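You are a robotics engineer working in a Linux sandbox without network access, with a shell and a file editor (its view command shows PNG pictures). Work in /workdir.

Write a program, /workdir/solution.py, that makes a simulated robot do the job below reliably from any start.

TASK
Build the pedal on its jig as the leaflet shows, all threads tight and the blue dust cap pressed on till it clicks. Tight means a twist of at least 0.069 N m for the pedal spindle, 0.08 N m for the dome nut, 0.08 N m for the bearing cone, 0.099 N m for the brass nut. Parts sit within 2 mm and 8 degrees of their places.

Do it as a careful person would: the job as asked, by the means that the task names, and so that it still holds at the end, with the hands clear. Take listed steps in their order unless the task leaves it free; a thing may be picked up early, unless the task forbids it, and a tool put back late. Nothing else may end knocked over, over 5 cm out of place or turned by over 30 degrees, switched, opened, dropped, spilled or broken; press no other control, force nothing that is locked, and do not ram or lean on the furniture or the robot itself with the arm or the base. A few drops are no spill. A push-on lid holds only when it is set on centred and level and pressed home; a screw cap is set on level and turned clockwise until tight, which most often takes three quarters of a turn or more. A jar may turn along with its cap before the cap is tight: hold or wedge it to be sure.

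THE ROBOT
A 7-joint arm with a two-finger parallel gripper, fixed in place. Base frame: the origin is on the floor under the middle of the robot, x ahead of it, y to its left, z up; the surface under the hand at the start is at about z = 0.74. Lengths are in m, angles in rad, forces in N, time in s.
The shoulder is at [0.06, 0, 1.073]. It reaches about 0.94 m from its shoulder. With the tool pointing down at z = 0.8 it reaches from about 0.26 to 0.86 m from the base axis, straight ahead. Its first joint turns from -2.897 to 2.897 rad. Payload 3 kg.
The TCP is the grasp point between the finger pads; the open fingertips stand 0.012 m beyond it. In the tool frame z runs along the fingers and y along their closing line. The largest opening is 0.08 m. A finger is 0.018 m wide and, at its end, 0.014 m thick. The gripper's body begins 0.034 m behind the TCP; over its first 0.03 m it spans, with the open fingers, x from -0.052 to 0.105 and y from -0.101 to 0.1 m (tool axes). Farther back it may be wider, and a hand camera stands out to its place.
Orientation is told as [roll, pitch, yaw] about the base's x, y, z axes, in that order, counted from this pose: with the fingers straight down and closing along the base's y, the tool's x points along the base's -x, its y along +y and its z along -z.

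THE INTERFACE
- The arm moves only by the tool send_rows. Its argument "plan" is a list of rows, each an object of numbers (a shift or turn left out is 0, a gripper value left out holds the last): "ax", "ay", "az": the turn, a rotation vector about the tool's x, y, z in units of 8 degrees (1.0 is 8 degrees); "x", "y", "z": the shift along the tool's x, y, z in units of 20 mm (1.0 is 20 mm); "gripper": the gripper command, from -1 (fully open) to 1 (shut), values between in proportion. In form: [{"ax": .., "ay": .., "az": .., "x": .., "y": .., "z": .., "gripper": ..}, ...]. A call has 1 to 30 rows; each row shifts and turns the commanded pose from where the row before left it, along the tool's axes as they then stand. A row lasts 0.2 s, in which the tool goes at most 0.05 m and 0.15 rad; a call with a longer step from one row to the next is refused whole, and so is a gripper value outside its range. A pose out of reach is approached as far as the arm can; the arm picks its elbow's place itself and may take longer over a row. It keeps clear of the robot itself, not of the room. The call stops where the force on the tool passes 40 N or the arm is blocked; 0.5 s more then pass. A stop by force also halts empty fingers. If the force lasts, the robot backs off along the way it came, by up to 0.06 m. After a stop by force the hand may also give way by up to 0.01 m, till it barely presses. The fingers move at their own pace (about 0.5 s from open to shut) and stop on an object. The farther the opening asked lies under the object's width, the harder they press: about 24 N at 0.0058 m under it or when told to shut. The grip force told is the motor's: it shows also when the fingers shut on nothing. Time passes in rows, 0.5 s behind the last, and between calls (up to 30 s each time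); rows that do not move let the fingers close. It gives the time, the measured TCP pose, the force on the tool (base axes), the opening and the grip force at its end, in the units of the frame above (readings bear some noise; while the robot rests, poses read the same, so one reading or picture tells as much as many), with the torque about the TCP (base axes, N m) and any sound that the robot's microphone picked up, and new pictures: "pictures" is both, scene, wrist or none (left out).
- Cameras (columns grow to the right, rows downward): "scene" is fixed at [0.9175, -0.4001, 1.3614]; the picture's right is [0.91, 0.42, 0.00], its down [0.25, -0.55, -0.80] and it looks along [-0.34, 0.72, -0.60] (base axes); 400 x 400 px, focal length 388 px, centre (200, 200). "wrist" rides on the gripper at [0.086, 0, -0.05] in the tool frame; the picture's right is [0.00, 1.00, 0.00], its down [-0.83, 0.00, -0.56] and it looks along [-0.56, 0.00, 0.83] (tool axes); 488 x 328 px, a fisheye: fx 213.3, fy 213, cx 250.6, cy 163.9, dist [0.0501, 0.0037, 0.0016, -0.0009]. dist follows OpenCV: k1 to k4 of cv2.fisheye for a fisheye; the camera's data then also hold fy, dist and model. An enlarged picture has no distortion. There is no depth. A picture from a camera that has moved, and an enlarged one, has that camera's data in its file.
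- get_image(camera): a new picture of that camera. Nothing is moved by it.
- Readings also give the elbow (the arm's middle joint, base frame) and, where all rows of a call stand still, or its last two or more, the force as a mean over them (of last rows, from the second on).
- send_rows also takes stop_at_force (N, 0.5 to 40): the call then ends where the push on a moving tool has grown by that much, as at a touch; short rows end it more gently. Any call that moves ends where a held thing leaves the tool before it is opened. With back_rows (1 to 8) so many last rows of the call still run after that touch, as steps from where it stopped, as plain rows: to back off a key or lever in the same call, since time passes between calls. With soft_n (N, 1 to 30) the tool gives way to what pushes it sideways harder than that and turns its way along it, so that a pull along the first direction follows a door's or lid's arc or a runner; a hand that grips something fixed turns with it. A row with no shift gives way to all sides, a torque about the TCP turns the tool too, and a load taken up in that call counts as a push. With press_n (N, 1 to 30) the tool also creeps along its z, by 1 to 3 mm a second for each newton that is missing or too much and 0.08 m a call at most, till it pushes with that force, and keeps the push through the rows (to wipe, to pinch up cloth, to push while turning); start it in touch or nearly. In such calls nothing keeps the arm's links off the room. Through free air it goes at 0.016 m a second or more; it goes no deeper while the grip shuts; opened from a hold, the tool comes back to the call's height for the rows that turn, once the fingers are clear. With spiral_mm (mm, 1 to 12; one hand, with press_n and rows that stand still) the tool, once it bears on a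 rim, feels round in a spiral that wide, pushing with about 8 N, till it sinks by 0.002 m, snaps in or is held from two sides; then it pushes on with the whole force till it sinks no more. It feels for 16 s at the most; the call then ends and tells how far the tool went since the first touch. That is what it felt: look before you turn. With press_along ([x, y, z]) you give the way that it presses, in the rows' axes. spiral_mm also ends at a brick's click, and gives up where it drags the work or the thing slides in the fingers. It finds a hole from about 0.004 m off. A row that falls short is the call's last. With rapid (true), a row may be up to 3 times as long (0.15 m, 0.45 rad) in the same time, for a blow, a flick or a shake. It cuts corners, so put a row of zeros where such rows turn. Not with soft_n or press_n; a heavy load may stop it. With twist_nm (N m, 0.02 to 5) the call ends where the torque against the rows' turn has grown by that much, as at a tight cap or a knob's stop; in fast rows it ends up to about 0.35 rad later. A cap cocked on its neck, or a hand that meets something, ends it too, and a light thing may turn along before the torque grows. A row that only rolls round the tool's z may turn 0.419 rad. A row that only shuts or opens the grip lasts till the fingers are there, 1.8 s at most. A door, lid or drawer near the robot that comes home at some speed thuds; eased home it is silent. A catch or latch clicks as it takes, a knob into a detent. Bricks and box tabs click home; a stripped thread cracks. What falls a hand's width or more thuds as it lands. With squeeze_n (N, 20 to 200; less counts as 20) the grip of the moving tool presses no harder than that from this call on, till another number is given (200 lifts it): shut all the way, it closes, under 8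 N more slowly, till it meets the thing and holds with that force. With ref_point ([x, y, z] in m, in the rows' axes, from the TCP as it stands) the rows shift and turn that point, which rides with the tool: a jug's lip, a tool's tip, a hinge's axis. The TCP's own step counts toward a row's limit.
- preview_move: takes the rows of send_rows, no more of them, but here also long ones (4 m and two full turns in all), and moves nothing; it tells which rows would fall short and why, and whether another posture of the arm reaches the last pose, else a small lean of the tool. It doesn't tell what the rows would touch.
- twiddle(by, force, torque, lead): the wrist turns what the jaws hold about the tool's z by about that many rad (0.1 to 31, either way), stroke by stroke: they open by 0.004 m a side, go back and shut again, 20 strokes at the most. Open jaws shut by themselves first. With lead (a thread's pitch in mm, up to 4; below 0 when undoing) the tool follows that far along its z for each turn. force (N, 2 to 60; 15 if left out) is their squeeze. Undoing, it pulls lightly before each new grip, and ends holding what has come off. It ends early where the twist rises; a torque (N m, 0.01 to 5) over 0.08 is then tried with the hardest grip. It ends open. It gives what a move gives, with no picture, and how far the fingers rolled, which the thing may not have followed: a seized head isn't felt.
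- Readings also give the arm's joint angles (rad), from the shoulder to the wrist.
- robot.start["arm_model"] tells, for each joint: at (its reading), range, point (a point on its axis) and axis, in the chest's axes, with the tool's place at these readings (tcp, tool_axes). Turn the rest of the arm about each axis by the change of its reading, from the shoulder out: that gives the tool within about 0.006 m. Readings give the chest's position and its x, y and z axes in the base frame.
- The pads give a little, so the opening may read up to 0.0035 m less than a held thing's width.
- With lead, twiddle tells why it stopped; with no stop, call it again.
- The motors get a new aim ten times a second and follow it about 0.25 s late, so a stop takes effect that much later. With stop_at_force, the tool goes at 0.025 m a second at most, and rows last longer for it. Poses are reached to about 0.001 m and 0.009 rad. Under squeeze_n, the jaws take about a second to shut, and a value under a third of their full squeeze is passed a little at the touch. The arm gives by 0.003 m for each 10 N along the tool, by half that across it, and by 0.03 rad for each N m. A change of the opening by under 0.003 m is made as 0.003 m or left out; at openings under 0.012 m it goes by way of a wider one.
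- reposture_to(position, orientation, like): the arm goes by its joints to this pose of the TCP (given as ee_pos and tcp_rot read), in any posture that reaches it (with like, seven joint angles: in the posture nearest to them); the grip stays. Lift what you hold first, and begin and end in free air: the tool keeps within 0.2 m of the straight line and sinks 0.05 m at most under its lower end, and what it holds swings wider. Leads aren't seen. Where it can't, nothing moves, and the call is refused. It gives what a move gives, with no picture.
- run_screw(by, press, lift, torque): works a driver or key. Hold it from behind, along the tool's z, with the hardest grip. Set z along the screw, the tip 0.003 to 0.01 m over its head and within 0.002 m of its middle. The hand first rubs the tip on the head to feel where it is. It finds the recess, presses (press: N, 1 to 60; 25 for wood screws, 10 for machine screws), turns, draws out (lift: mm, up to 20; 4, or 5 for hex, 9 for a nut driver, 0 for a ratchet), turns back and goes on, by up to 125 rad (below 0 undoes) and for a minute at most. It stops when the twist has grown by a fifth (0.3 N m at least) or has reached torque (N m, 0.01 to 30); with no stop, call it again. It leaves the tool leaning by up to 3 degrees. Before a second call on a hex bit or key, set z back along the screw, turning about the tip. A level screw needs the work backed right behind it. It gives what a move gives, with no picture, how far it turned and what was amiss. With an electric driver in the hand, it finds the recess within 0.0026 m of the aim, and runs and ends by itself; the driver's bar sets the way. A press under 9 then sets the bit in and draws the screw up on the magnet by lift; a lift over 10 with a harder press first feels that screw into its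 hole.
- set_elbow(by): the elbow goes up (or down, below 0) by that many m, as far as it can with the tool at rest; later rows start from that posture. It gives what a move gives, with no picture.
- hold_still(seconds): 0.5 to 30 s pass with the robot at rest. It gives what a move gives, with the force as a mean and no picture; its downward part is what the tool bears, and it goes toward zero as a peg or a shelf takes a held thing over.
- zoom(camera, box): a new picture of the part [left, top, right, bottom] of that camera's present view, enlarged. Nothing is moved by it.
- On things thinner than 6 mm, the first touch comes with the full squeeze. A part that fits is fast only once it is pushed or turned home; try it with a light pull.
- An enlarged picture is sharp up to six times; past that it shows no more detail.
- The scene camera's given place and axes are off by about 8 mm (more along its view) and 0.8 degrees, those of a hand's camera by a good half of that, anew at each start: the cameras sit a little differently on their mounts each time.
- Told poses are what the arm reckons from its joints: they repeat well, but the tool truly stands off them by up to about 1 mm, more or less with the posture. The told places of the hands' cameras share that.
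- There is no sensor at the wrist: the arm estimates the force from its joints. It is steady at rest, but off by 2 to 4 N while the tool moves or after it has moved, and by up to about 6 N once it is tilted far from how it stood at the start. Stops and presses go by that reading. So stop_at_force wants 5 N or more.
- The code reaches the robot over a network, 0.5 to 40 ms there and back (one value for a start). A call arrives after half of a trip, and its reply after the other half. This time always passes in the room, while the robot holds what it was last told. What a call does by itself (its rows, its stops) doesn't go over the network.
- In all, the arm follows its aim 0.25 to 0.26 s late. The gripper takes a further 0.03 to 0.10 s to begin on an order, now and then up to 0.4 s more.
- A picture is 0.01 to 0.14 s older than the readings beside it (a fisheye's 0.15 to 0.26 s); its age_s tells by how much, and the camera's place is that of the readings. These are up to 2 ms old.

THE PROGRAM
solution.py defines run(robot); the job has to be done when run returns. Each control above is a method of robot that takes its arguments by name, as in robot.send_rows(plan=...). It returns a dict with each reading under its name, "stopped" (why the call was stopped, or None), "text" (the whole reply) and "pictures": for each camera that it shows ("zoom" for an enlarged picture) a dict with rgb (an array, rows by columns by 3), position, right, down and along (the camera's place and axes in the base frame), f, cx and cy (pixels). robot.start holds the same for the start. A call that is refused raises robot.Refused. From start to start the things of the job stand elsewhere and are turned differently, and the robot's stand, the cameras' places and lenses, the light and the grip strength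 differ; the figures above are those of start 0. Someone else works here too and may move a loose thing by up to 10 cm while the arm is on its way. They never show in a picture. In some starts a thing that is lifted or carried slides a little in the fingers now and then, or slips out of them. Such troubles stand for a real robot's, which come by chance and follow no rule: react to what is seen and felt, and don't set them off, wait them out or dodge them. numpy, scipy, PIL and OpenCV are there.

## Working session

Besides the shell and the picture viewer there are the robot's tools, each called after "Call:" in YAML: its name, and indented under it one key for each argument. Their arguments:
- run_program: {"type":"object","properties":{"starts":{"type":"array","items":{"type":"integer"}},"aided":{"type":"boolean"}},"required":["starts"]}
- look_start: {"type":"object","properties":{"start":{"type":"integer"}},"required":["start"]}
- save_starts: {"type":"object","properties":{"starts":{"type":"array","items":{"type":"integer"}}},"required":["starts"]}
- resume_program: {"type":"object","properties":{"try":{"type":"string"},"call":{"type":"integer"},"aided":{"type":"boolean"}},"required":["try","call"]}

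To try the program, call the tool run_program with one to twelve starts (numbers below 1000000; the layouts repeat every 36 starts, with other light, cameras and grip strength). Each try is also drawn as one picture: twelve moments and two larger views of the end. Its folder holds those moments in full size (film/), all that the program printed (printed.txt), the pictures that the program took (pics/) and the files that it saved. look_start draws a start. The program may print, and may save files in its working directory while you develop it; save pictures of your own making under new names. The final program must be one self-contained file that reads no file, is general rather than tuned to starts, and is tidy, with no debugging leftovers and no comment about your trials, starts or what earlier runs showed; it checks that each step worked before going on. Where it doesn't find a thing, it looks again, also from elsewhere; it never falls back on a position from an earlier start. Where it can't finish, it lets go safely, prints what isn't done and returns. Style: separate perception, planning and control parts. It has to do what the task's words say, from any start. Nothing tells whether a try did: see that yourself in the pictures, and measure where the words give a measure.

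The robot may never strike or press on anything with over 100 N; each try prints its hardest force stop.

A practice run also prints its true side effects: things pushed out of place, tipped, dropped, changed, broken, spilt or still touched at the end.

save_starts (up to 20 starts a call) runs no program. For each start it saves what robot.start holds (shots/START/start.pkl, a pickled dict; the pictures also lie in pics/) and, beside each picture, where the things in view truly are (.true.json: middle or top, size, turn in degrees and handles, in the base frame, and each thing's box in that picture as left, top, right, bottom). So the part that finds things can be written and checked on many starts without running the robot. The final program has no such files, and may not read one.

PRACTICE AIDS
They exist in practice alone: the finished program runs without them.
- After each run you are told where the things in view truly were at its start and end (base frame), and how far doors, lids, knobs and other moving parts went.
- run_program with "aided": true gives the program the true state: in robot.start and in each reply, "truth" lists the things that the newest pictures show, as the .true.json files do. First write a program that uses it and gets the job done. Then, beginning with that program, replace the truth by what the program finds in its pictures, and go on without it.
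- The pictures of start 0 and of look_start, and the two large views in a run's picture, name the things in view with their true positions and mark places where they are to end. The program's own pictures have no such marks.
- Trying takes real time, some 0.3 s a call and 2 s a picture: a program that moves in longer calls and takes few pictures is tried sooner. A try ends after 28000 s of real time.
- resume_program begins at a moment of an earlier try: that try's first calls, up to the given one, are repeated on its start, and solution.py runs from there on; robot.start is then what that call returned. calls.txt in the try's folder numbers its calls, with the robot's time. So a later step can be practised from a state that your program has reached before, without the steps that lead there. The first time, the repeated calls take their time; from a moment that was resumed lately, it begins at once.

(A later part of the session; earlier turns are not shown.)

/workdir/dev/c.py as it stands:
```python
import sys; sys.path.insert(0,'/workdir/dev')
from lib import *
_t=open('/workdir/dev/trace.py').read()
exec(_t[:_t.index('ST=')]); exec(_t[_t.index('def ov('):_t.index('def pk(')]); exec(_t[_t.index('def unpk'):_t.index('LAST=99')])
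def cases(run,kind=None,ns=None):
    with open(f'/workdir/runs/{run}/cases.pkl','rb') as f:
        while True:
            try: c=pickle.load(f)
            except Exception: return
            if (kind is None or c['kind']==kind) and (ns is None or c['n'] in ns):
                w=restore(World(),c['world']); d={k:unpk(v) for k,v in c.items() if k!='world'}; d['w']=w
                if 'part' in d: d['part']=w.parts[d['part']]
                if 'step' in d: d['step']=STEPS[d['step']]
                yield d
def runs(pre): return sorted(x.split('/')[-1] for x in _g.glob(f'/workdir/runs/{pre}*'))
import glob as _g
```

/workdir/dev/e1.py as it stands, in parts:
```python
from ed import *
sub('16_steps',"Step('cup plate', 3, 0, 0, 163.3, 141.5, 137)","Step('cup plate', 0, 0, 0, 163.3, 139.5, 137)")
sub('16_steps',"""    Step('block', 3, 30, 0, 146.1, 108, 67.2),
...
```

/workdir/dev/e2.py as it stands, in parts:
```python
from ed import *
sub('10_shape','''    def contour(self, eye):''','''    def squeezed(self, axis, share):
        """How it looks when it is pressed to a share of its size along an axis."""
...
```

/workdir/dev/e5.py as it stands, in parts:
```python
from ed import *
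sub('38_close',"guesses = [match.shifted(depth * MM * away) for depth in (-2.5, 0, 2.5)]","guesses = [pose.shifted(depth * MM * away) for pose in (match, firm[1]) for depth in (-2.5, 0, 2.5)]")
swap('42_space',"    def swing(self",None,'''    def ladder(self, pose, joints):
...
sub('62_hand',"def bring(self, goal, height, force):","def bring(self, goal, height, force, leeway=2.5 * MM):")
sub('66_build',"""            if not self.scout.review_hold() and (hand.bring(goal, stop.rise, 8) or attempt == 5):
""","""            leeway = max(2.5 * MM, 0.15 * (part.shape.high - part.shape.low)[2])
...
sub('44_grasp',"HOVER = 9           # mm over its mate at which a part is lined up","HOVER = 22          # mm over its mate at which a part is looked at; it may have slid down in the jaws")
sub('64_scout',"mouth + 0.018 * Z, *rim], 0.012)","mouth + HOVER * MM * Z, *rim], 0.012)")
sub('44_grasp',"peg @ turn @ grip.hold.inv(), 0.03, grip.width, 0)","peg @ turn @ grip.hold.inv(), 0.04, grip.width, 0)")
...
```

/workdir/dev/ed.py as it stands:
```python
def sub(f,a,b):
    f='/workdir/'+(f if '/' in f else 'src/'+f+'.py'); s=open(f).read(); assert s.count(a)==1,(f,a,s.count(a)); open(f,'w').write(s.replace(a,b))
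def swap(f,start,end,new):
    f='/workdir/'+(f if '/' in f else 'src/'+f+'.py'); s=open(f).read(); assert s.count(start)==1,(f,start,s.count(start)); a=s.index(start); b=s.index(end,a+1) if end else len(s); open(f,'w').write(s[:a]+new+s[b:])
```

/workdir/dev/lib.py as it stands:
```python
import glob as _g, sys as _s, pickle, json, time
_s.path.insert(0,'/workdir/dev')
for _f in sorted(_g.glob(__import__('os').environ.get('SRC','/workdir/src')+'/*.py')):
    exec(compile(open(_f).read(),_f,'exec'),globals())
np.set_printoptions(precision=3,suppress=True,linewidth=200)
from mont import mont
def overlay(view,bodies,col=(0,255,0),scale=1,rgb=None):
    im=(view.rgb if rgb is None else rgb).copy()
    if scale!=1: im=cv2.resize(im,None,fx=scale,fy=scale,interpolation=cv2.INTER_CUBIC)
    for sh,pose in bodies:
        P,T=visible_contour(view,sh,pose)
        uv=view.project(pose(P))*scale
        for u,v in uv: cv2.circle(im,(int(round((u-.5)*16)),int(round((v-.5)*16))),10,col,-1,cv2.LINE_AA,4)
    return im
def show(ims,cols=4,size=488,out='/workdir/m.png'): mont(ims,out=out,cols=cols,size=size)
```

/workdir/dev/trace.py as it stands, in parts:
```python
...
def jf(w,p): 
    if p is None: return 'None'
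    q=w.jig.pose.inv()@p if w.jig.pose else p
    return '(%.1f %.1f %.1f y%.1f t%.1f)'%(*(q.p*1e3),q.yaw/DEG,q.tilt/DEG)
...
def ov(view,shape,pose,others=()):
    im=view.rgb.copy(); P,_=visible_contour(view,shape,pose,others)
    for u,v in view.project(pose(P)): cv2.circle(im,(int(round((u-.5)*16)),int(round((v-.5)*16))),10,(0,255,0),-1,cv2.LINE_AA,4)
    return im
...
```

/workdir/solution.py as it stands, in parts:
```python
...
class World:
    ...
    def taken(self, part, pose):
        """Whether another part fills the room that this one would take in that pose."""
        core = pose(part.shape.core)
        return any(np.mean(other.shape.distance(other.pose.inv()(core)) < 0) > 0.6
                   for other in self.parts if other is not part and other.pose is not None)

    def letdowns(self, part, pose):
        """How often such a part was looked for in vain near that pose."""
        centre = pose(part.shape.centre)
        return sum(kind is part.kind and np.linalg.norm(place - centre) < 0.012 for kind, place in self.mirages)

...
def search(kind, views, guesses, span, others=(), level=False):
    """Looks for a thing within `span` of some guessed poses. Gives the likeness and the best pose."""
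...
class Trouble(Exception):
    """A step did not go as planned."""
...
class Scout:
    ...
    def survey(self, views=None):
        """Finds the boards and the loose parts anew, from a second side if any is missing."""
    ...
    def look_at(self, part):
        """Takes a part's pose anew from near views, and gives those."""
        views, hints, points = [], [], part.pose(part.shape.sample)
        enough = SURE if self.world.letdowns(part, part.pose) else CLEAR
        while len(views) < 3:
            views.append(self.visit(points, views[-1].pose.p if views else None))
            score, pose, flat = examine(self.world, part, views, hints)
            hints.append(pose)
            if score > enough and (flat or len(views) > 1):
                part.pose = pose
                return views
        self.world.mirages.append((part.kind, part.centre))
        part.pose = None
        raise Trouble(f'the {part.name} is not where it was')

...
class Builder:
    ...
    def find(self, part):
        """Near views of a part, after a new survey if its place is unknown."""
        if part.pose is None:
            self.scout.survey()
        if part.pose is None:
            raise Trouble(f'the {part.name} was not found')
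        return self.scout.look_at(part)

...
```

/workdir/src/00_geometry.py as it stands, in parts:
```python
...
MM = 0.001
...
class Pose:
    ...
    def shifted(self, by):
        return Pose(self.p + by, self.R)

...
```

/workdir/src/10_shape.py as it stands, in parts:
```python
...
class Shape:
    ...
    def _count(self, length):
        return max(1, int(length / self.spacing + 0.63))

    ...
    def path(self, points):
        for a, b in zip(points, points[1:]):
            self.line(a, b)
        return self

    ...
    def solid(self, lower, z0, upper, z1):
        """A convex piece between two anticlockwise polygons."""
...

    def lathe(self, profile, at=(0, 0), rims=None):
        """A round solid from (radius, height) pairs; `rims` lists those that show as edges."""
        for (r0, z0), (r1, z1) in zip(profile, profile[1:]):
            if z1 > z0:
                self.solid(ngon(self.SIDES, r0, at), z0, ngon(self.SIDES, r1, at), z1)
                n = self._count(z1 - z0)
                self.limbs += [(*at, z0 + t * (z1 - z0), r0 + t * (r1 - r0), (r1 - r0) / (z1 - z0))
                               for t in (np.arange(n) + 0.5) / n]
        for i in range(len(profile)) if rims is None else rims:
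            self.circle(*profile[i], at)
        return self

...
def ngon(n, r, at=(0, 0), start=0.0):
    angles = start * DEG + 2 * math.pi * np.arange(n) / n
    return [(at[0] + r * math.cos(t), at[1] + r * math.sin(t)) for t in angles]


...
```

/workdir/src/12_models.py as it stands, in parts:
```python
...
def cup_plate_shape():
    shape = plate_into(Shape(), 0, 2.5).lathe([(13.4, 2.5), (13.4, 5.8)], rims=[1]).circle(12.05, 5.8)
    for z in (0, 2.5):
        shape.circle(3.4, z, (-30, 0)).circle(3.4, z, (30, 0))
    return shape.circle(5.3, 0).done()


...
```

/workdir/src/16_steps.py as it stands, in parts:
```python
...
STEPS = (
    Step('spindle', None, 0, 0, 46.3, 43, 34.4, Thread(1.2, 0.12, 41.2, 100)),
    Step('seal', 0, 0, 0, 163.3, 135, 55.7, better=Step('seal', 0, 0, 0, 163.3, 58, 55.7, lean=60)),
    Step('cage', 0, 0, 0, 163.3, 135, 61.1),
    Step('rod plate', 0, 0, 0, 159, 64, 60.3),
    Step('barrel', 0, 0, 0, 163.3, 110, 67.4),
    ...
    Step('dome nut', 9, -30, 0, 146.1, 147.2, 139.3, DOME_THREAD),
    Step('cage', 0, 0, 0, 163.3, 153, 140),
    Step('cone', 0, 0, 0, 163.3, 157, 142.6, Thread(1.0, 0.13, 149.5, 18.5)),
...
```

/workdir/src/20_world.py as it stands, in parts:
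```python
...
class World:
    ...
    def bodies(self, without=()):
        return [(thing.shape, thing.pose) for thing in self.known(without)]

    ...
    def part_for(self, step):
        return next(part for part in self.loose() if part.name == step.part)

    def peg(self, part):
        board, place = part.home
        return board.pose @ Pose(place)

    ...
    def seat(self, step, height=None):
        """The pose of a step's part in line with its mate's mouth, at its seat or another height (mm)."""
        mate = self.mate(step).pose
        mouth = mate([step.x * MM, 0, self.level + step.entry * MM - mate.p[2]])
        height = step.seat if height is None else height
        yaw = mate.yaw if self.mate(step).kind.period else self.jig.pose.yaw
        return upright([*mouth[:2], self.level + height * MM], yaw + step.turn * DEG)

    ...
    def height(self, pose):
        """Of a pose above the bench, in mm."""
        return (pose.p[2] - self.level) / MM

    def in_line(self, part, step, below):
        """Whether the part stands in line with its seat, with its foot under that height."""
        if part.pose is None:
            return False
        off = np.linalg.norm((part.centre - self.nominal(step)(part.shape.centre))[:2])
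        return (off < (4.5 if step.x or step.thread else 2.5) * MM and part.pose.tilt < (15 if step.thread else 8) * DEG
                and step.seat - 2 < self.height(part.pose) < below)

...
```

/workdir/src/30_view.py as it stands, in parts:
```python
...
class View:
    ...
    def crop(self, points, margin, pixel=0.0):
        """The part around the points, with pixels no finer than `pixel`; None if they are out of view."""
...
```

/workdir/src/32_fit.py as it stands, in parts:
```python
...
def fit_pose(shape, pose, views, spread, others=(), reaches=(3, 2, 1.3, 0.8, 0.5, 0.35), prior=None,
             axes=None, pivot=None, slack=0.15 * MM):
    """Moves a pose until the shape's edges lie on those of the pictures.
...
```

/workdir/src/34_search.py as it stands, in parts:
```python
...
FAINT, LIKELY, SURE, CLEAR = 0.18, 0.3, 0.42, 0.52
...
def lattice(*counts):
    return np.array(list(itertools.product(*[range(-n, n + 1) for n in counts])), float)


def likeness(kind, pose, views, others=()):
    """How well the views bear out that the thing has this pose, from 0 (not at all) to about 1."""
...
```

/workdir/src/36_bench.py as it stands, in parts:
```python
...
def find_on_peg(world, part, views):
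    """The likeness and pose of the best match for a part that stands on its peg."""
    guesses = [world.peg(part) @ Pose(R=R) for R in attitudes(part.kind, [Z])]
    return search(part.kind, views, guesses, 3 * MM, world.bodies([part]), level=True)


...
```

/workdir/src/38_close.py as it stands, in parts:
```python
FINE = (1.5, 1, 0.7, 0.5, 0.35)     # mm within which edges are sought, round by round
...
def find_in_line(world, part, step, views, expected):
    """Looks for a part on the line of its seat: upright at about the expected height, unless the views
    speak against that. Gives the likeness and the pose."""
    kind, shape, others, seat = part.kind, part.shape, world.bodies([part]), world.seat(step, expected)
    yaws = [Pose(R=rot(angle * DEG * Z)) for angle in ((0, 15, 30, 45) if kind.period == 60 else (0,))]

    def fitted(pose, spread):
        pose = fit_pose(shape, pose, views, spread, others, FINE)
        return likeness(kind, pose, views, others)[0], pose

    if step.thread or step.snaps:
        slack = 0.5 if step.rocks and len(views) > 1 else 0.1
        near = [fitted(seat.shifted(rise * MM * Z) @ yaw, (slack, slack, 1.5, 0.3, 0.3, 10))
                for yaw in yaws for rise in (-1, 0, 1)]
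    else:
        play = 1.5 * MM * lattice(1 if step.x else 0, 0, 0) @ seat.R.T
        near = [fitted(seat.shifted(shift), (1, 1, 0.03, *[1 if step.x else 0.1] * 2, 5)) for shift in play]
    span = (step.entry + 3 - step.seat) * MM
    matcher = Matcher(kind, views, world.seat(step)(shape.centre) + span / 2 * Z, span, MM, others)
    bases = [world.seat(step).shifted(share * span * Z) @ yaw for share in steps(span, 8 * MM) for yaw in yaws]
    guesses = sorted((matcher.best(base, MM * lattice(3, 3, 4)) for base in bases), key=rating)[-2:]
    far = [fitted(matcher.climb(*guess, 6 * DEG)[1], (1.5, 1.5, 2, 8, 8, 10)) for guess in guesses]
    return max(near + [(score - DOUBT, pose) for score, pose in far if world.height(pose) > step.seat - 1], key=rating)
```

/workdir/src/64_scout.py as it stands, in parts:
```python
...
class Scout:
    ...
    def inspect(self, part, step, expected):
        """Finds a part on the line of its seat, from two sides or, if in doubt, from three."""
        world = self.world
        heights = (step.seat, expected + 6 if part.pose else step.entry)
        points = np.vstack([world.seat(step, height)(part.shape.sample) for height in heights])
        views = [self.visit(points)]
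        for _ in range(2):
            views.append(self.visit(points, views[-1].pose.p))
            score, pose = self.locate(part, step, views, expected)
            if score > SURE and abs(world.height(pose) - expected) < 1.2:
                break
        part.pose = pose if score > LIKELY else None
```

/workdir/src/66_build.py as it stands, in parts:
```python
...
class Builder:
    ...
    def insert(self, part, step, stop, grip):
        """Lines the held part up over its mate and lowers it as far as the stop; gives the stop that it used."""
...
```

```bash
cd /workdir/dev; python - <<'EOF'
from ed import *
swap('10_shape','    def lathe(','                n = self._count(z1','''    def lathe(self, profile, at=(0, 0), rims=None, bore=0):
        """A round solid from (radius, height) pairs; `rims` lists those that show as edges."""
        def sections(r):
            outer, inner = ngon(self.SIDES, r, at), ngon(self.SIDES, bore, at)
            return [[outer[i - 1], outer[i], inner[i], inner[i - 1]] for i in range(self.SIDES)] if bore else [outer]

        for (r0, z0), (r1, z1) in zip(profile, profile[1:]):
            if z1 > z0:
                for lower, upper in zip(sections(r0), sections(r1)):
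                    self.solid(lower, z0, upper, z1)
''')
sub('12_models',"lathe([(13.4, 2.5), (13.4, 5.8)], rims=[1]).circle","lathe([(13.4, 2.5), (13.4, 5.8)], rims=[1], bore=12.2).circle")
EOF
cat > /tmp/t.py <<'EOF'
import sys; sys.path.insert(0,'/workdir/dev')
from c import *
for run in runs('038')+runs('033'):
    for c in cases(run,'line'):
        if c['step'] is STEPS[12]:
            w=c['w']; p=c['part']; vs=c['views']; o=w.bodies([p]); s,P=find_in_line(w,p,c['step'],vs,c['step'].seat)
            best=max(((likeness(p.kind,Q,vs,o)[0],Q) for Q in (fit_pose(p.shape,w.seat(c['step'],h).shifted(d),vs,(1,1,1.5,.3,.3,1),o,FINE) for h in (139,140,141) for d in 1.2*MM*lattice(1,1,0))),key=rating)
            print(run,c['n'],len(vs),jf(w,P),'%.2f'%s,'| free z',jf(w,best[1]),'%.2f'%best[0])
EOF
OMP_NUM_THREADS=1 python /tmp/t.py
```

```text
038_start180 90 2 (0.2 0.6 140.0 y-0.1 t0.0) 0.54 | free z (-0.1 0.7 140.2 y0.0 t0.7) 0.77
038_start180 91 3 (0.2 0.7 140.0 y-0.2 t0.0) 0.75 | free z (0.2 0.9 140.4 y-0.0 t0.5) 0.62
038_start184 113 2 (0.1 1.0 140.1 y-0.1 t2.6) 0.41 | free z (-0.0 1.2 140.3 y-0.0 t0.7) 0.66
038_start184 114 3 (0.5 1.2 140.4 y-0.0 t1.7) 0.57 | free z (0.5 1.2 140.3 y-0.0 t1.1) 0.71
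038_start184 115 2 (0.4 1.1 140.0 y-0.1 t0.1) 0.70 | free z (0.4 0.8 140.0 y-0.0 t0.7) 0.71
038_start184 116 3 (0.4 1.1 140.0 y0.2 t0.1) 0.62 | free z (1.2 1.3 141.4 y0.0 t0.9) 0.76
038_start184 121 2 (-0.2 0.7 140.0 y0.1 t0.1) 0.78 | free z (-0.5 0.5 140.8 y0.0 t0.4) 0.71
038_start184 122 3 (-0.2 0.5 140.0 y-0.0 t0.0) 0.69 | free z (-0.6 0.2 141.0 y0.0 t0.3) 0.76
038_start184 126 2 (-0.1 0.6 140.0 y-0.1 t0.1) 0.80 | free z (-0.2 0.3 140.8 y0.0 t0.6) 0.74
038_start185 110 2 (0.9 1.0 140.9 y-0.0 t1.6) 0.44 | free z (0.9 0.8 142.3 y-0.0 t0.3) 0.60
038_start185 111 3 (0.6 0.8 140.0 y0.2 t0.1) 0.66 | free z (-0.1 0.7 140.3 y-0.0 t0.8) 0.58
038_start186 132 2 (-0.2 1.3 140.4 y0.3 t1.9) 0.64 | free z (-0.2 1.2 140.4 y-0.0 t0.4) 0.64
038_start186 133 3 (0.2 1.4 140.5 y-0.2 t1.4) 0.56 | free z (-0.1 1.1 140.3 y0.0 t0.3) 0.66
038_start190 108 2 (0.9 1.2 140.0 y-0.2 t0.1) 0.34 | free z (0.6 0.8 140.2 y-0.0 t0.5) 0.67
038_start190 109 3 (0.8 0.9 140.1 y-0.0 t3.3) 0.48 | free z (1.6 1.2 141.0 y0.1 t1.2) 0.73
038_start195 101 2 (1.2 0.7 140.0 y-0.2 t0.1) 0.52 | free z (1.3 0.6 140.3 y-0.0 t1.2) 0.64
038_start196 97 2 (0.9 0.1 140.0 y-0.5 t0.0) 0.68 | free z (1.4 0.5 140.9 y-0.1 t1.0) 0.70
038_start199 95 2 (0.6 1.3 140.0 y-0.0 t0.1) 0.75 | free z (0.4 1.4 140.3 y-0.0 t0.9) 0.76
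038_start199 96 3 (0.6 1.1 140.2 y-0.1 t1.8) 0.47 | free z (0.1 0.4 139.0 y-0.0 t1.1) 0.67
033_start109 118 2 (0.9 0.9 140.0 y-0.3 t0.1) 0.74 | free z (1.1 1.2 140.9 y0.0 t0.4) 0.75
033_start111 100 2 (0.7 1.1 140.0 y-0.1 t0.0) 0.62 | free z (0.4 1.1 140.4 y0.0 t1.2) 0.56
033_start111 101 3 (0.8 1.0 140.0 y0.8 t0.1) 0.51 | free z (0.9 1.0 140.6 y-0.0 t0.9) 0.45
033_start120 102 2 (0.1 1.1 140.3 y-0.0 t2.6) 0.45 | free z (0.0 1.3 140.2 y0.1 t1.2) 0.68
033_start120 103 3 (0.4 1.2 140.0 y0.5 t0.1) 0.48 | free z (0.4 1.2 140.5 y-0.0 t1.3) 0.54
033_start127 108 2 (-0.1 0.9 140.0 y0.1 t0.1) 0.75 | free z (-0.2 0.7 140.0 y0.0 t0.4) 0.76
033_start80 102 2 (0.5 0.7 140.3 y-0.0 t0.5) 0.70 | free z (0.5 0.7 140.3 y-0.0 t0.3) 0.78
033_start80 103 3 (0.4 0.5 140.0 y-0.6 t0.2) 0.66 | free z (0.3 1.1 140.7 y0.0 t0.5) 0.66
033_start81 173 2 (-0.1 0.9 140.0 y0.1 t0.1) 0.50 | free z (-0.1 1.0 140.2 y0.0 t0.5) 0.65
033_start81 174 3 (0.1 0.7 140.0 y-0.1 t0.0) 0.57 | free z (0.2 0.8 140.4 y0.0 t0.4) 0.56
```

```bash
cd /workdir/dev; python - <<'EOF'
from ed import *
sub('38_close',"play = 1.5 * MM * lattice(1 if step.x else 0, 0, 0) @ seat.R.T","play = MM * (1.5 * lattice(1, 0, 0) if step.x else 0.8 * lattice(1, 1, 0)) @ seat.R.T")
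sub('16_steps',"163.3, 153, 140)","163.3, 153, 140.2)")
EOF
cat > /tmp/t.py <<'EOF'
import sys; sys.path.insert(0,'/workdir/dev')
from c import *
import collections
S=collections.defaultdict(list)
for run in runs(sys.argv[1]):
    for c in cases(run,'line'):
        k=STEPS.index(c['step']); w=c['w']; p=c['part']; vs=c['views']
        if k in (1,2,3,4,9,12,14):
            s,P=find_in_line(w,p,c['step'],vs,c['step'].seat); p.pose=P; S[k,'present'].append('%.2f%s'%(s,'' if w.in_line(p,c['step'],c['step'].seat+1.5) else '!'))
        if k in (0,1,9,13) and len(vs)>1 and abs(w.height(c['out'])-c['step'].seat)<1:
            p.pose=c['out']; w.built.append(p); st=STEPS[12 if k==9 else k+1]; q=w.part_for(st)
            s,P=find_in_line(w,q,st,vs,st.seat); q.pose=P; S[STEPS.index(st),'absent'].append('%.2f%s'%(s,'' if w.in_line(q,st,st.seat+1.5) else '!'))
for k in sorted(S): print(k,' '.join(S[k]))
EOF
export OMP_NUM_THREADS=1; python /tmp/t.py 038 > /tmp/a.txt & python /tmp/t.py 033 >/tmp/b.txt; wait; cat /tmp/a.txt /tmp/b.txt
```

```text
(1, 'absent') 0.20 0.19 0.19 0.20 0.20 0.20 0.22 0.20 0.20 0.20 0.20
(1, 'present') 0.81 0.87 0.75 0.84 0.88 0.82 0.87 0.90 0.76 0.79 0.88
(2, 'absent') 0.25 0.27 0.29 0.28 0.27 0.28 0.29 0.29 0.27 0.27 0.27
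(2, 'present') 0.80 0.79 0.73 0.78 0.76 0.74 0.72 0.71 0.76 0.80 0.77
(3, 'present') 0.83 0.82 0.84 0.71 0.77 0.76 0.88 0.76 0.80 0.85 0.81
(4, 'present') 0.82 0.77 0.90 0.86 0.87 0.85 0.82 0.73 0.90 0.83 0.86
(9, 'present') 0.79 0.71 0.69 0.70 0.78 0.85 0.86 0.75 0.77
(12, 'absent') 0.24 0.23 0.24 0.24 0.20 0.26 0.24 0.25 0.24
(12, 'present') 0.75 0.63 0.53 0.60 0.69 0.56 0.78 0.81 0.79 0.52 0.61 0.63 0.57 0.67 0.70 0.64 0.71 0.74 0.53
(14, 'absent') 0.36 0.31 0.40 0.36 0.36 0.39 0.32 0.34
(14, 'present') 0.74 0.72 0.81 0.82 0.87 0.88 0.81 0.73
(1, 'absent') 0.20 0.22 0.21 0.19 0.19 0.20 0.21 0.20 0.22 0.21 0.22 0.20
(1, 'present') 0.77 0.84 0.78 0.89 0.89 0.86 0.94 0.91 0.88 0.82 0.89 0.88
(2, 'absent') 0.35 0.30 0.29 0.25 0.25 0.26 0.35 0.26 0.28 0.28 0.26 0.27
(2, 'present') 0.79 0.77 0.74 0.82 0.81 0.82 0.72 0.76 0.77 0.75 0.73 0.74
(3, 'present') 0.87 0.77 0.81 0.80 0.22 0.22 0.84 0.72 0.83 0.88 0.81 0.82 0.85 0.82
(4, 'present') 0.91 0.87 0.90 0.85 0.84 0.91 0.83 0.84 0.84 0.85 0.89 0.84
(9, 'present') 0.65! 0.71! 0.78 0.79 0.72 0.69 0.74 0.69 0.75! 0.71! 0.72 0.70! 0.70! 0.69! 0.69! 0.76! 0.72! 0.82 0.68 0.72 0.69! 0.69! 0.70! 0.70! 0.71! 0.71! 0.79! 0.73! 0.78! 0.72! 0.76! 0.73! 0.74! 0.73! 0.75 0.73
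(12, 'absent') 0.52 0.27 0.25 0.24 0.24 0.23 0.24 0.24 0.23 0.26 0.25 0.23
(12, 'present') 0.79 0.62 0.56 0.59 0.58 0.72 0.79 0.59 0.65 0.57
(14, 'absent') 0.39 0.40 0.33 0.35 0.34 0.40
(14, 'present') 0.85 0.75 0.78 0.78 0.80 0.82
```

```bash
cd /workdir/runs; grep -H " line #" 03[38]*/log.txt | grep -v "cage" | awk '{for(i=1;i<=NF;i++) if($i ~ /^s0\./ && substr($i,2)+0<0.55) print}' | cut -c1-130; grep -H " line #.*cup plate" 033*/log.txt | cut -c1-130 | awk 'NR%3==0'
```

```text
033_start109/log.txt:1005 659  line #101 dome nut s0.35 (29.4 -2.7 141.8 y-27.6 t0.4) exp 142.5 0.5s
033_start109/log.txt:1022 666  line #102 dome nut s0.37 (30.7 -1.1 140.5 y-24.0 t0.4) exp 140.4 0.4s
033_start109/log.txt:1165 726  line #110 dome nut s0.33 (-30.3 1.3 142.2 y34.5 t0.5) exp 142.5 0.5s
033_start109/log.txt:1185 734  line #111 dome nut s0.33 (-30.7 -0.4 140.0 y35.0 t0.3) exp 140.5 0.4s
033_start110/log.txt:1140 755  line #102 dome nut s0.31 (30.3 -1.0 141.9 y22.0 t0.2) exp 142.1 0.5s
033_start110/log.txt:1161 763  line #103 dome nut s0.33 (30.2 -0.8 140.2 y34.7 t0.1) exp 140.2 0.5s
033_start110/log.txt:1244 792  line #108 dome nut s0.17 (-30.5 1.4 141.8 y13.1 t0.0) exp 139.3 0.9s
033_start110/log.txt:1249 795  line #109 dome nut s0.20 (-28.7 3.5 138.9 y-18.1 t0.1) exp 139.3 1.3s
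033_start111/log.txt: 856 542  line #72 reflector s0.52 (-44.3 0.2 77.0 y178.6 t0.2) exp 77.0 0.4s
033_start115/log.txt: 705 420  line #50 rod plate s0.14 (0.3 -0.0 60.3 y0.1 t0.0) exp 60.3 0.6s
033_start115/log.txt: 711 423  line #51 rod plate s0.20 (1.2 -0.4 60.3 y-0.9 t0.0) exp 60.3 0.8s
033_start115/log.txt:1026 632  line #85 reflector s0.40 (45.1 -1.0 77.0 y-1.0 t0.7) exp 77.0 0.5s
033_start120/log.txt: 716 442  line #63 reflector s0.54 (45.6 -1.2 80.2 y-11.7 t0.0) exp 77.0 0.5s
033_start120/log.txt: 775 479  line #70 reflector s0.53 (-43.7 0.1 77.0 y179.8 t0.1) exp 77.0 0.4s
033_start81/log.txt: 944 650  line #91 reflector s0.50 (-45.3 -1.4 77.0 y-178.0 t2.8) exp 77.0 0.5s
038_start182/log.txt: 860 537  line #69 reflector s0.14 (45.4 1.1 77.0 y3.7 t0.6) exp 77.0 0.3s
038_start182/log.txt: 868 540  line #70 reflector s0.23 (46.5 -1.0 77.0 y12.3 t2.6) exp 77.0 0.5s
038_start185/log.txt: 937 587  line #84 reflector s0.49 (-41.8 -1.2 77.0 y-176.3 t0.6) exp 77.0 0.4s
038_start187/log.txt:1631 1071  line #146 reflector s0.51 (-42.9 -0.2 78.8 y161.8 t0.1) exp 77.0 0.4s
038_start190/log.txt: 605 373  line #46 block s0.08 (30.3 -1.4 67.2 y4.9 t1.1) exp 67.2 0.8s
038_start190/log.txt: 610 376  line #47 block s0.08 (30.6 -1.4 67.3 y0.7 t1.2) exp 67.2 0.9s
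038_start190/log.txt: 858 571  line #80 reflector s0.47 (-47.2 -0.7 77.0 y-179.6 t3.2) exp 77.0 0.4s
038_start190/log.txt: 993 654  line #91 dome nut s0.33 (29.9 -1.9 142.4 y33.6 t1.3) exp 142.1 0.4s
038_start190/log.txt:1018 663  line #92 dome nut s0.40 (29.3 -1.4 140.6 y33.8 t0.2) exp 140.4 0.5s
038_start190/log.txt:1024 667  line #93 dome nut s0.38 (29.9 -1.1 140.5 y33.9 t0.3) exp 140.2 0.5s
038_start194/log.txt: 802 496  line #60 block s0.14 (-29.0 0.3 67.2 y-178.4 t0.8) exp 67.2 0.7s
038_start194/log.txt: 807 499  line #61 block s0.13 (-29.1 -0.1 67.2 y179.9 t1.2) exp 67.2 0.8s
038_start194/log.txt: 816 506  line #62 block s0.06 (-23.3 -1.3 126.9 y-166.3 t4.9) exp 67.2 0.7s
038_start194/log.txt: 821 509  line #63 block s0.05 (-28.4 -0.0 67.2 y180.0 t0.2) exp 67.2 1.0s
038_start194/log.txt: 992 620  line #76 block s0.14 (-29.4 0.4 67.2 y-178.9 t0.6) exp 67.2 0.6s
038_start194/log.txt: 997 623  line #77 block s0.14 (-29.5 0.4 67.2 y-179.4 t0.8) exp 67.2 0.9s
038_start194/log.txt:1006 630  line #78 block s0.06 (-20.2 -1.3 125.4 y178.3 t5.9) exp 67.2 0.6s
038_start194/log.txt:1011 633  line #79 block s0.07 (-19.2 -0.3 125.9 y179.4 t7.4) exp 67.2 1.1s
038_start194/log.txt:1144 724  line #92 block s0.11 (-29.0 -0.3 67.2 y177.9 t0.8) exp 67.2 0.7s
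038_start194/log.txt:1150 727  line #93 block s0.11 (-27.2 -3.2 99.9 y176.2 t6.6) exp 67.2 0.9s
038_start194/log.txt:1158 734  line #94 block s0.07 (-25.5 -1.5 130.6 y-166.6 t5.3) exp 67.2 0.8s
038_start194/log.txt:1164 737  line #95 block s0.10 (-25.5 -1.4 129.7 y-166.6 t5.2) exp 67.2 1.2s
038_start194/log.txt:1289 830  line #107 block s0.11 (-30.7 1.0 67.3 y179.9 t1.7) exp 67.2 0.6s
038_start194/log.txt:1295 833  line #108 block s0.11 (-28.9 0.1 67.2 y177.9 t0.9) exp 67.2 0.8s
038_start194/log.txt:1303 840  line #109 block s0.06 (-23.5 -1.3 125.0 y-166.2 t5.0) exp 67.2 0.8s
038_start194/log.txt:1308 843  line #110 block s0.08 (-19.9 -0.6 123.4 y-179.0 t6.3) exp 67.2 0.9s
038_start194/log.txt:1513 960  line #125 block s0.11 (-28.7 -0.4 67.2 y-179.9 t0.3) exp 67.2 0.7s
038_start194/log.txt:1518 963  line #126 block s0.10 (-28.7 -0.3 67.2 y-179.7 t0.4) exp 67.2 0.9s
038_start194/log.txt:1526 970  line #127 block s0.07 (-25.3 -1.2 129.0 y-167.1 t5.1) exp 67.2 0.6s
038_start194/log.txt:1531 973  line #128 block s0.11 (-23.3 -0.7 125.5 y-167.0 t5.1) exp 67.2 1.1s
038_start194/log.txt:1599 1012  line #133 block s0.09 (-30.2 -3.7 135.9 y173.0 t1.0) exp 67.2 0.5s
038_start194/log.txt:1605 1015  line #134 block s0.06 (-31.9 0.1 67.2 y-178.2 t0.1) exp 67.2 0.8s
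038_start194/log.txt:1675 1065  line #139 block s0.06 (-28.7 -0.3 67.2 y-177.6 t1.2) exp 67.2 0.7s
038_start194/log.txt:1680 1068  line #140 block s0.06 (-29.3 0.5 67.3 y-178.5 t0.8) exp 67.2 0.8s
038_start195/log.txt: 882 543  line #77 dome nut s0.19 (30.3 0.4 138.9 y11.0 t0.1) exp 139.3 0.7s
038_start195/log.txt: 886 546  line #78 dome nut s0.20 (32.2 0.6 139.0 y40.6 t0.1) exp 139.3 1.2s
033_start109/log.txt: 918 609  line #95 cup plate s0.78 (-0.7 -0.4 137.0 y-0.2 t0.0) exp 137.0 0.5s
033_start112/log.txt:1114 696  line #98 cup plate s0.69 (-0.6 -0.4 137.3 y-0.2 t0.2) exp 137.0 0.5s
033_start122/log.txt: 811 500  line #71 cup plate s0.74 (-0.3 -0.5 142.3 y0.9 t6.8) exp 137.0 0.5s
033_start127/log.txt: 692 452  line #64 cup plate s0.70 (-0.5 2.2 142.3 y-1.4 t6.8) exp 137.0 0.4s
033_start127/log.txt: 743 494  line #72 cup plate s0.69 (-0.3 1.9 142.3 y-1.3 t6.8) exp 137.0 0.8s
033_start127/log.txt: 826 561  line #85 cup plate s0.82 (-0.1 0.2 137.0 y-0.5 t0.1) exp 137.0 0.5s
033_start81/log.txt: 989 680  line #96 cup plate s0.68 (0.2 1.8 142.5 y-1.0 t6.8) exp 137.0 0.5s
033_start81/log.txt:1040 719  line #104 cup plate s0.70 (1.2 1.5 142.2 y-0.8 t6.8) exp 137.0 0.8s
033_start81/log.txt:1135 796  line #121 cup plate s0.80 (0.9 1.7 142.1 y-1.1 t6.8) exp 137.0 0.5s
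033_start81/log.txt:1180 833  line #129 cup plate s0.72 (1.1 1.7 142.4 y-1.3 t6.7) exp 137.0 0.8s
033_start81/log.txt:1276 913  line #144 cup plate s0.73 (1.1 1.3 142.4 y-1.0 t6.7) exp 137.0 0.6s
033_start88/log.txt:1009 643  line #87 cup plate s0.73 (-0.1 0.2 137.0 y-1.1 t0.0) exp 137.0 0.6s
```

```bash
cd /workdir/dev; python - <<'EOF'
from ed import *
sub('64_scout',"part.pose = pose if score > LIKELY else None","part.pose = pose if score > (LIKELY if step.x else SURE) else None")
EOF
grep -h "^ *[0-9]* *[0-9]* survey" ../runs/038_start187/log.txt | cut -c1-250 | head -8; grep -l "None" ../runs/038*/log.txt; grep -h "survey.*None" ../runs/03[38]*/log.txt | grep -o "[a-z ]* None" | sort | uniq -c; cat ../src/36_bench.py | sed -n 95,170p
```

```text
  65  62 survey #1 24.6s rod plate (-324.9 64.6 2.4 y-54.9 t6.4); brass nut None; cap (-13.2 -153.1 -0.7 y179.9 t1.2); block (160.1 258.5 0.6 y113.7 t1.2); block (45.1 -127.1 1.1 y51.6 t0.8); dome nut (22.3 -2.3 12.3 y-129.5 t24.1); dome nut (265.5 2
 166 126 survey #2 19.2s rod plate (-325.4 64.3 1.7 y-54.9 t6.5); cap (-14.5 -154.3 -1.0 y-179.8 t2.2); block (160.0 258.3 -0.2 y114.4 t0.9); block (45.4 -127.3 -1.3 y53.7 t0.3); dome nut (16.3 -3.1 13.9 y80.1 t89.8); dome nut (264.9 21.4 8.6 y179.2 
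 364 240 survey #18 5.4s rod plate (-324.9 63.6 2.7 y-54.9 t6.4); brass nut None; cap (-13.9 -153.1 -1.4 y-179.8 t1.1); block (-56.6 -100.4 -1.4 y152.8 t0.3); block (44.5 -128.2 -0.4 y51.7 t0.3); dome nut (24.9 -75.9 4.4 y14.2 t88.0); dome nut (264.8
 406 270 survey #19 1.7s rod plate (-325.0 64.3 2.2 y-54.9 t6.5); brass nut None; cap (-13.4 -153.4 -1.2 y-179.9 t1.3); block (-55.7 -100.2 -1.3 y153.8 t0.3); block (45.7 -127.4 -1.3 y52.5 t0.7); dome nut (24.4 -76.4 4.9 y16.6 t87.9); dome nut (264.9
 438 296 survey #20 0.8s 
../runs/038_start184/log.txt
../runs/038_start187/log.txt
../runs/038_start194/log.txt
../runs/038_start196/log.txt
      5  block None
      3  brass nut None
      1  cap None
      4 s cage None
    scale = view.scale(np.array([*view.pose.p[:2], world.level]))
    solids = [(view.pose @ pose)(shape.hull) for shape, pose in view.hand[1:]]
    for thing in world.known():
        pieces = list(map(thing.pose, thing.shape.corners))
        if thing.deck:
            base = pieces.pop(0)
            pieces += [base[[i, (i + 1) % 4, i + 4, (i + 1) % 4 + 4]] for i in range(4)]
        solids += pieces
    on_table = cv2.erode(np.uint8(view.covered([world.table], 0)), np.ones((5, 5), np.uint8))
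    mask = on_table * (mask & ~view.covered(solids, round(3 * MM * scale)))
    mask[view.covered([world.leaflet.pose(LEAFLET.shape.hull)], round(9 * MM * scale))] = 0
    for operation, size in ((cv2.MORPH_CLOSE, 3 * MM), (cv2.MORPH_OPEN, 2.5 * MM)):
        mask = cv2.morphologyEx(mask, operation, np.ones((int(size * scale) | 1,) * 2, np.uint8))
    outlines = cv2.findContours(mask, cv2.RETR_EXTERNAL, cv2.CHAIN_APPROX_NONE)[0]
    found = [(outline[:, 0] + 0.5, cv2.contourArea(outline) / scale ** 2) for outline in outlines]
    return [(outline, area) for outline, area in found if area > least]


def find_clutter(world, views):
    """Takes large unexplained patches for things that are in the hand's way."""
    world.clutter = []
    for view in views:
        for outline, _ in blobs(world, view, np.isin(view.colours, (BRASS, AMBER, RED)), 0.0025):
            corners = view.on_level(outline, world.level + 0.02)[:, :2] / MM
            corners = cv2.approxPolyDP(cv2.convexHull(np.float32(corners)), 4, True)[:, 0]
            if len(corners) > 2:
                shape = Shape(20).prism(corners.tolist(), 0, 50).done()
                world.clutter.append(Thing('clutter', Kind(shape, WOOD), Pose(world.level * Z)))


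def seek(part, world, views):
    """The likeness and pose of the best match for a part among the patches that nothing explains."""
    kind, radius = part.kind, part.shape.radius
    seeds = []
    for view in views:
        for penalty, mask in ((0, view.colours == kind.colour), (0.7, view.busy)):
            for outline, _ in blobs(world, view, mask, min(0.15 * radius ** 2, 60 * MM ** 2)):
                sight = view.rays((outline.min(0) + outline.max(0)) / 2)
                size = np.linalg.norm(np.ptp(view.on_level(outline, world.level + 0.01), axis=0)) / 2
                seeds.append((penalty + abs(math.log(size / radius)), view, sight, abs(size - radius)))
    best, tried = (0, None), []
    for _, view, sight, excess in sorted(seeds, key=rating):
        point = view.pose.p + sight * (world.level + 0.008 - view.pose.p[2]) / sight[2]
        if len(tried) < 10 and best[0] < SURE and all(np.linalg.norm(point - p) > 0.6 * radius for p in tried):
            tried.append(point)
            span = np.clip(excess + 0.2 * radius, 5 * MM, max(radius, 12 * MM))
            score, pose = search(kind, views, resting_poses(kind, view.pose.p, sight, world), span, world.bodies())
            exposed = max(np.mean(~view.hidden(pose(part.shape.core), world.bodies())) for view in views)
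            score *= min(1, exposed / 0.6) * 0.6 ** world.letdowns(part, pose)
            if score > best[0] and world.bears(part, pose) and not world.taken(part, pose):
                best = score, pose
    return best


def find_on_peg(world, part, views):
    """The likeness and pose of the best match for a part that stands on its peg."""
    guesses = [world.peg(part) @ Pose(R=R) for R in attitudes(part.kind, [Z])]
    return search(part.kind, views, guesses, 3 * MM, world.bodies([part]), level=True)


def find_parts(world, views, parts, least=LIKELY):
    """Looks for each part where it was, or on its peg, and then for the others all over the table."""
    for part in parts:
        last, part.pose = part.pose, None
        score, pose = search(part.kind, views, [last], 3 * MM, world.bodies()) if last else find_on_peg(world, part, views)
        if score > LIKELY and not world.taken(part, pose):
            part.pose = pose
    find_clutter(world, views)
    for part in sorted(parts, key=lambda part: -part.shape.radius):
        if part.pose is None:
            score, pose = seek(part, world, views)
            part.pose = pose if score > least else None
```

```bash
cd /workdir/dev; grep -h "brass" ../runs/038_start187/log.txt | cut -c1-100 | head; cat > /tmp/t.py <<'EOF'
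import sys; sys.path.insert(0,'/workdir/dev')
from c import *
ims=[]
for c in cases('038_start187','survey'):
    w=c['w']; p=[p for p in w.parts if p.name=='brass nut'][0]; s,P=find_on_peg(w,p,c['views']); print(c['n'],len(c['views']),'%.2f'%s,jf(w,P),jf(w,w.peg(p)),jf(w,p.pose))
    if c['n'] in (2,19):
      for v in c['views']:
        v=v.crop(w.peg(p)(p.shape.hull),0.03)
        if v is not None: ims.append(cv2.resize(ov(v,p.shape,P),(250,250)))
ims+=[ims[0]*0]*(-len(ims)%4)
cv2.imwrite('/workdir/m.png',np.vstack([np.hstack(ims[i:i+4]) for i in range(0,len(ims),4)])[...,::-1])
EOF
python /tmp/t.py
```

```text
  65  62 survey #1 24.6s rod plate (-324.9 64.6 2.4 y-54.9 t6.4); brass nut None; cap (-13.2 -153.1 
 364 240 survey #18 5.4s rod plate (-324.9 63.6 2.7 y-54.9 t6.4); brass nut None; cap (-13.9 -153.1 
 406 270 survey #19 1.7s rod plate (-325.0 64.3 2.2 y-54.9 t6.5); brass nut None; cap (-13.4 -153.4 
1 3 0.28 (239.4 -58.8 21.0 y56.9 t0.1) (240.9 -58.8 21.0 y0.7 t0.1) None
2 3 0.40 (240.9 -57.5 20.1 y57.2 t0.1) (240.4 -58.1 20.1 y0.8 t0.1) (241.0 -57.6 20.1 y57.1 t0.1)
18 3 0.27 (240.6 -58.5 20.2 y0.0 t0.1) (240.3 -58.8 20.2 y0.7 t0.1) None
19 3 0.30 (240.4 -57.9 20.3 y58.5 t0.1) (240.2 -58.5 20.3 y0.7 t0.1) None
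20 6 0.36 (241.0 -57.7 20.3 y57.6 t0.1) (240.2 -58.5 20.3 y0.7 t0.1) (240.7 -57.9 20.3 y57.3 t0.1)
```

View /workdir/m.png

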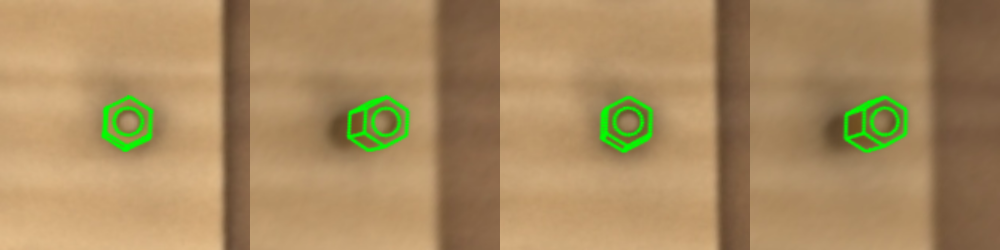

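```bash
cd /workdir/dev; python - <<'EOF'
from ed import *
sub('36_bench','''        score, pose = search(part.kind, views, [last], 3 * MM, world.bodies()) if last else find_on_peg(world, part, views)
        if score > LIKELY and not world.taken(part, pose):''','''        if last:
            score, pose = search(part.kind, views, [last], 3 * MM, world.bodies())
        else:
            score, pose = find_on_peg(world, part, views)
        if score * 0.8 ** world.letdowns(part, pose) > (LIKELY + least) / 2 and not world.taken(part, pose):''')
sub('66_build','''        """Near views of a part, after a new survey if its place is unknown."""
        if part.pose is None:
            self.scout.survey()
        if part.pose is None:
            raise Trouble(f'the {part.name} was not found')
''','''        """Near views of a part. If its place is unknown, it is sought all over the bench and last at its peg."""
        if part.pose is None:
            self.scout.survey()
        part.pose = part.pose or self.world.peg(part)
''')
sub('64_scout',"raise Trouble(f'the {part.name} is not where it was')","raise Trouble(f'the {part.name} was not found')")
EOF
cat mk.sh; ./mk.sh ''; cd ..; python -m pyflakes solution.py 2>&1 | head
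```

```text
#!/bin/bash
# usage: mk.sh 'python line' -> dev solution.py (src + tracing)
cd /workdir
( cat src/*.py; echo; echo "import os,pickle,time,json"; echo "np.set_printoptions(precision=3,suppress=True,linewidth=200)"; sed -n '4,6p' dev/x.py; echo 'N=[0]; T0=time.time(); cv2.setNumThreads(1)'; cat dev/trace.py; echo "$1" ) > solution.py
python3 -m py_compile solution.py && python3 -m pyflakes solution.py 2>/dev/null | head
python3.13: No module named pyflakes
```

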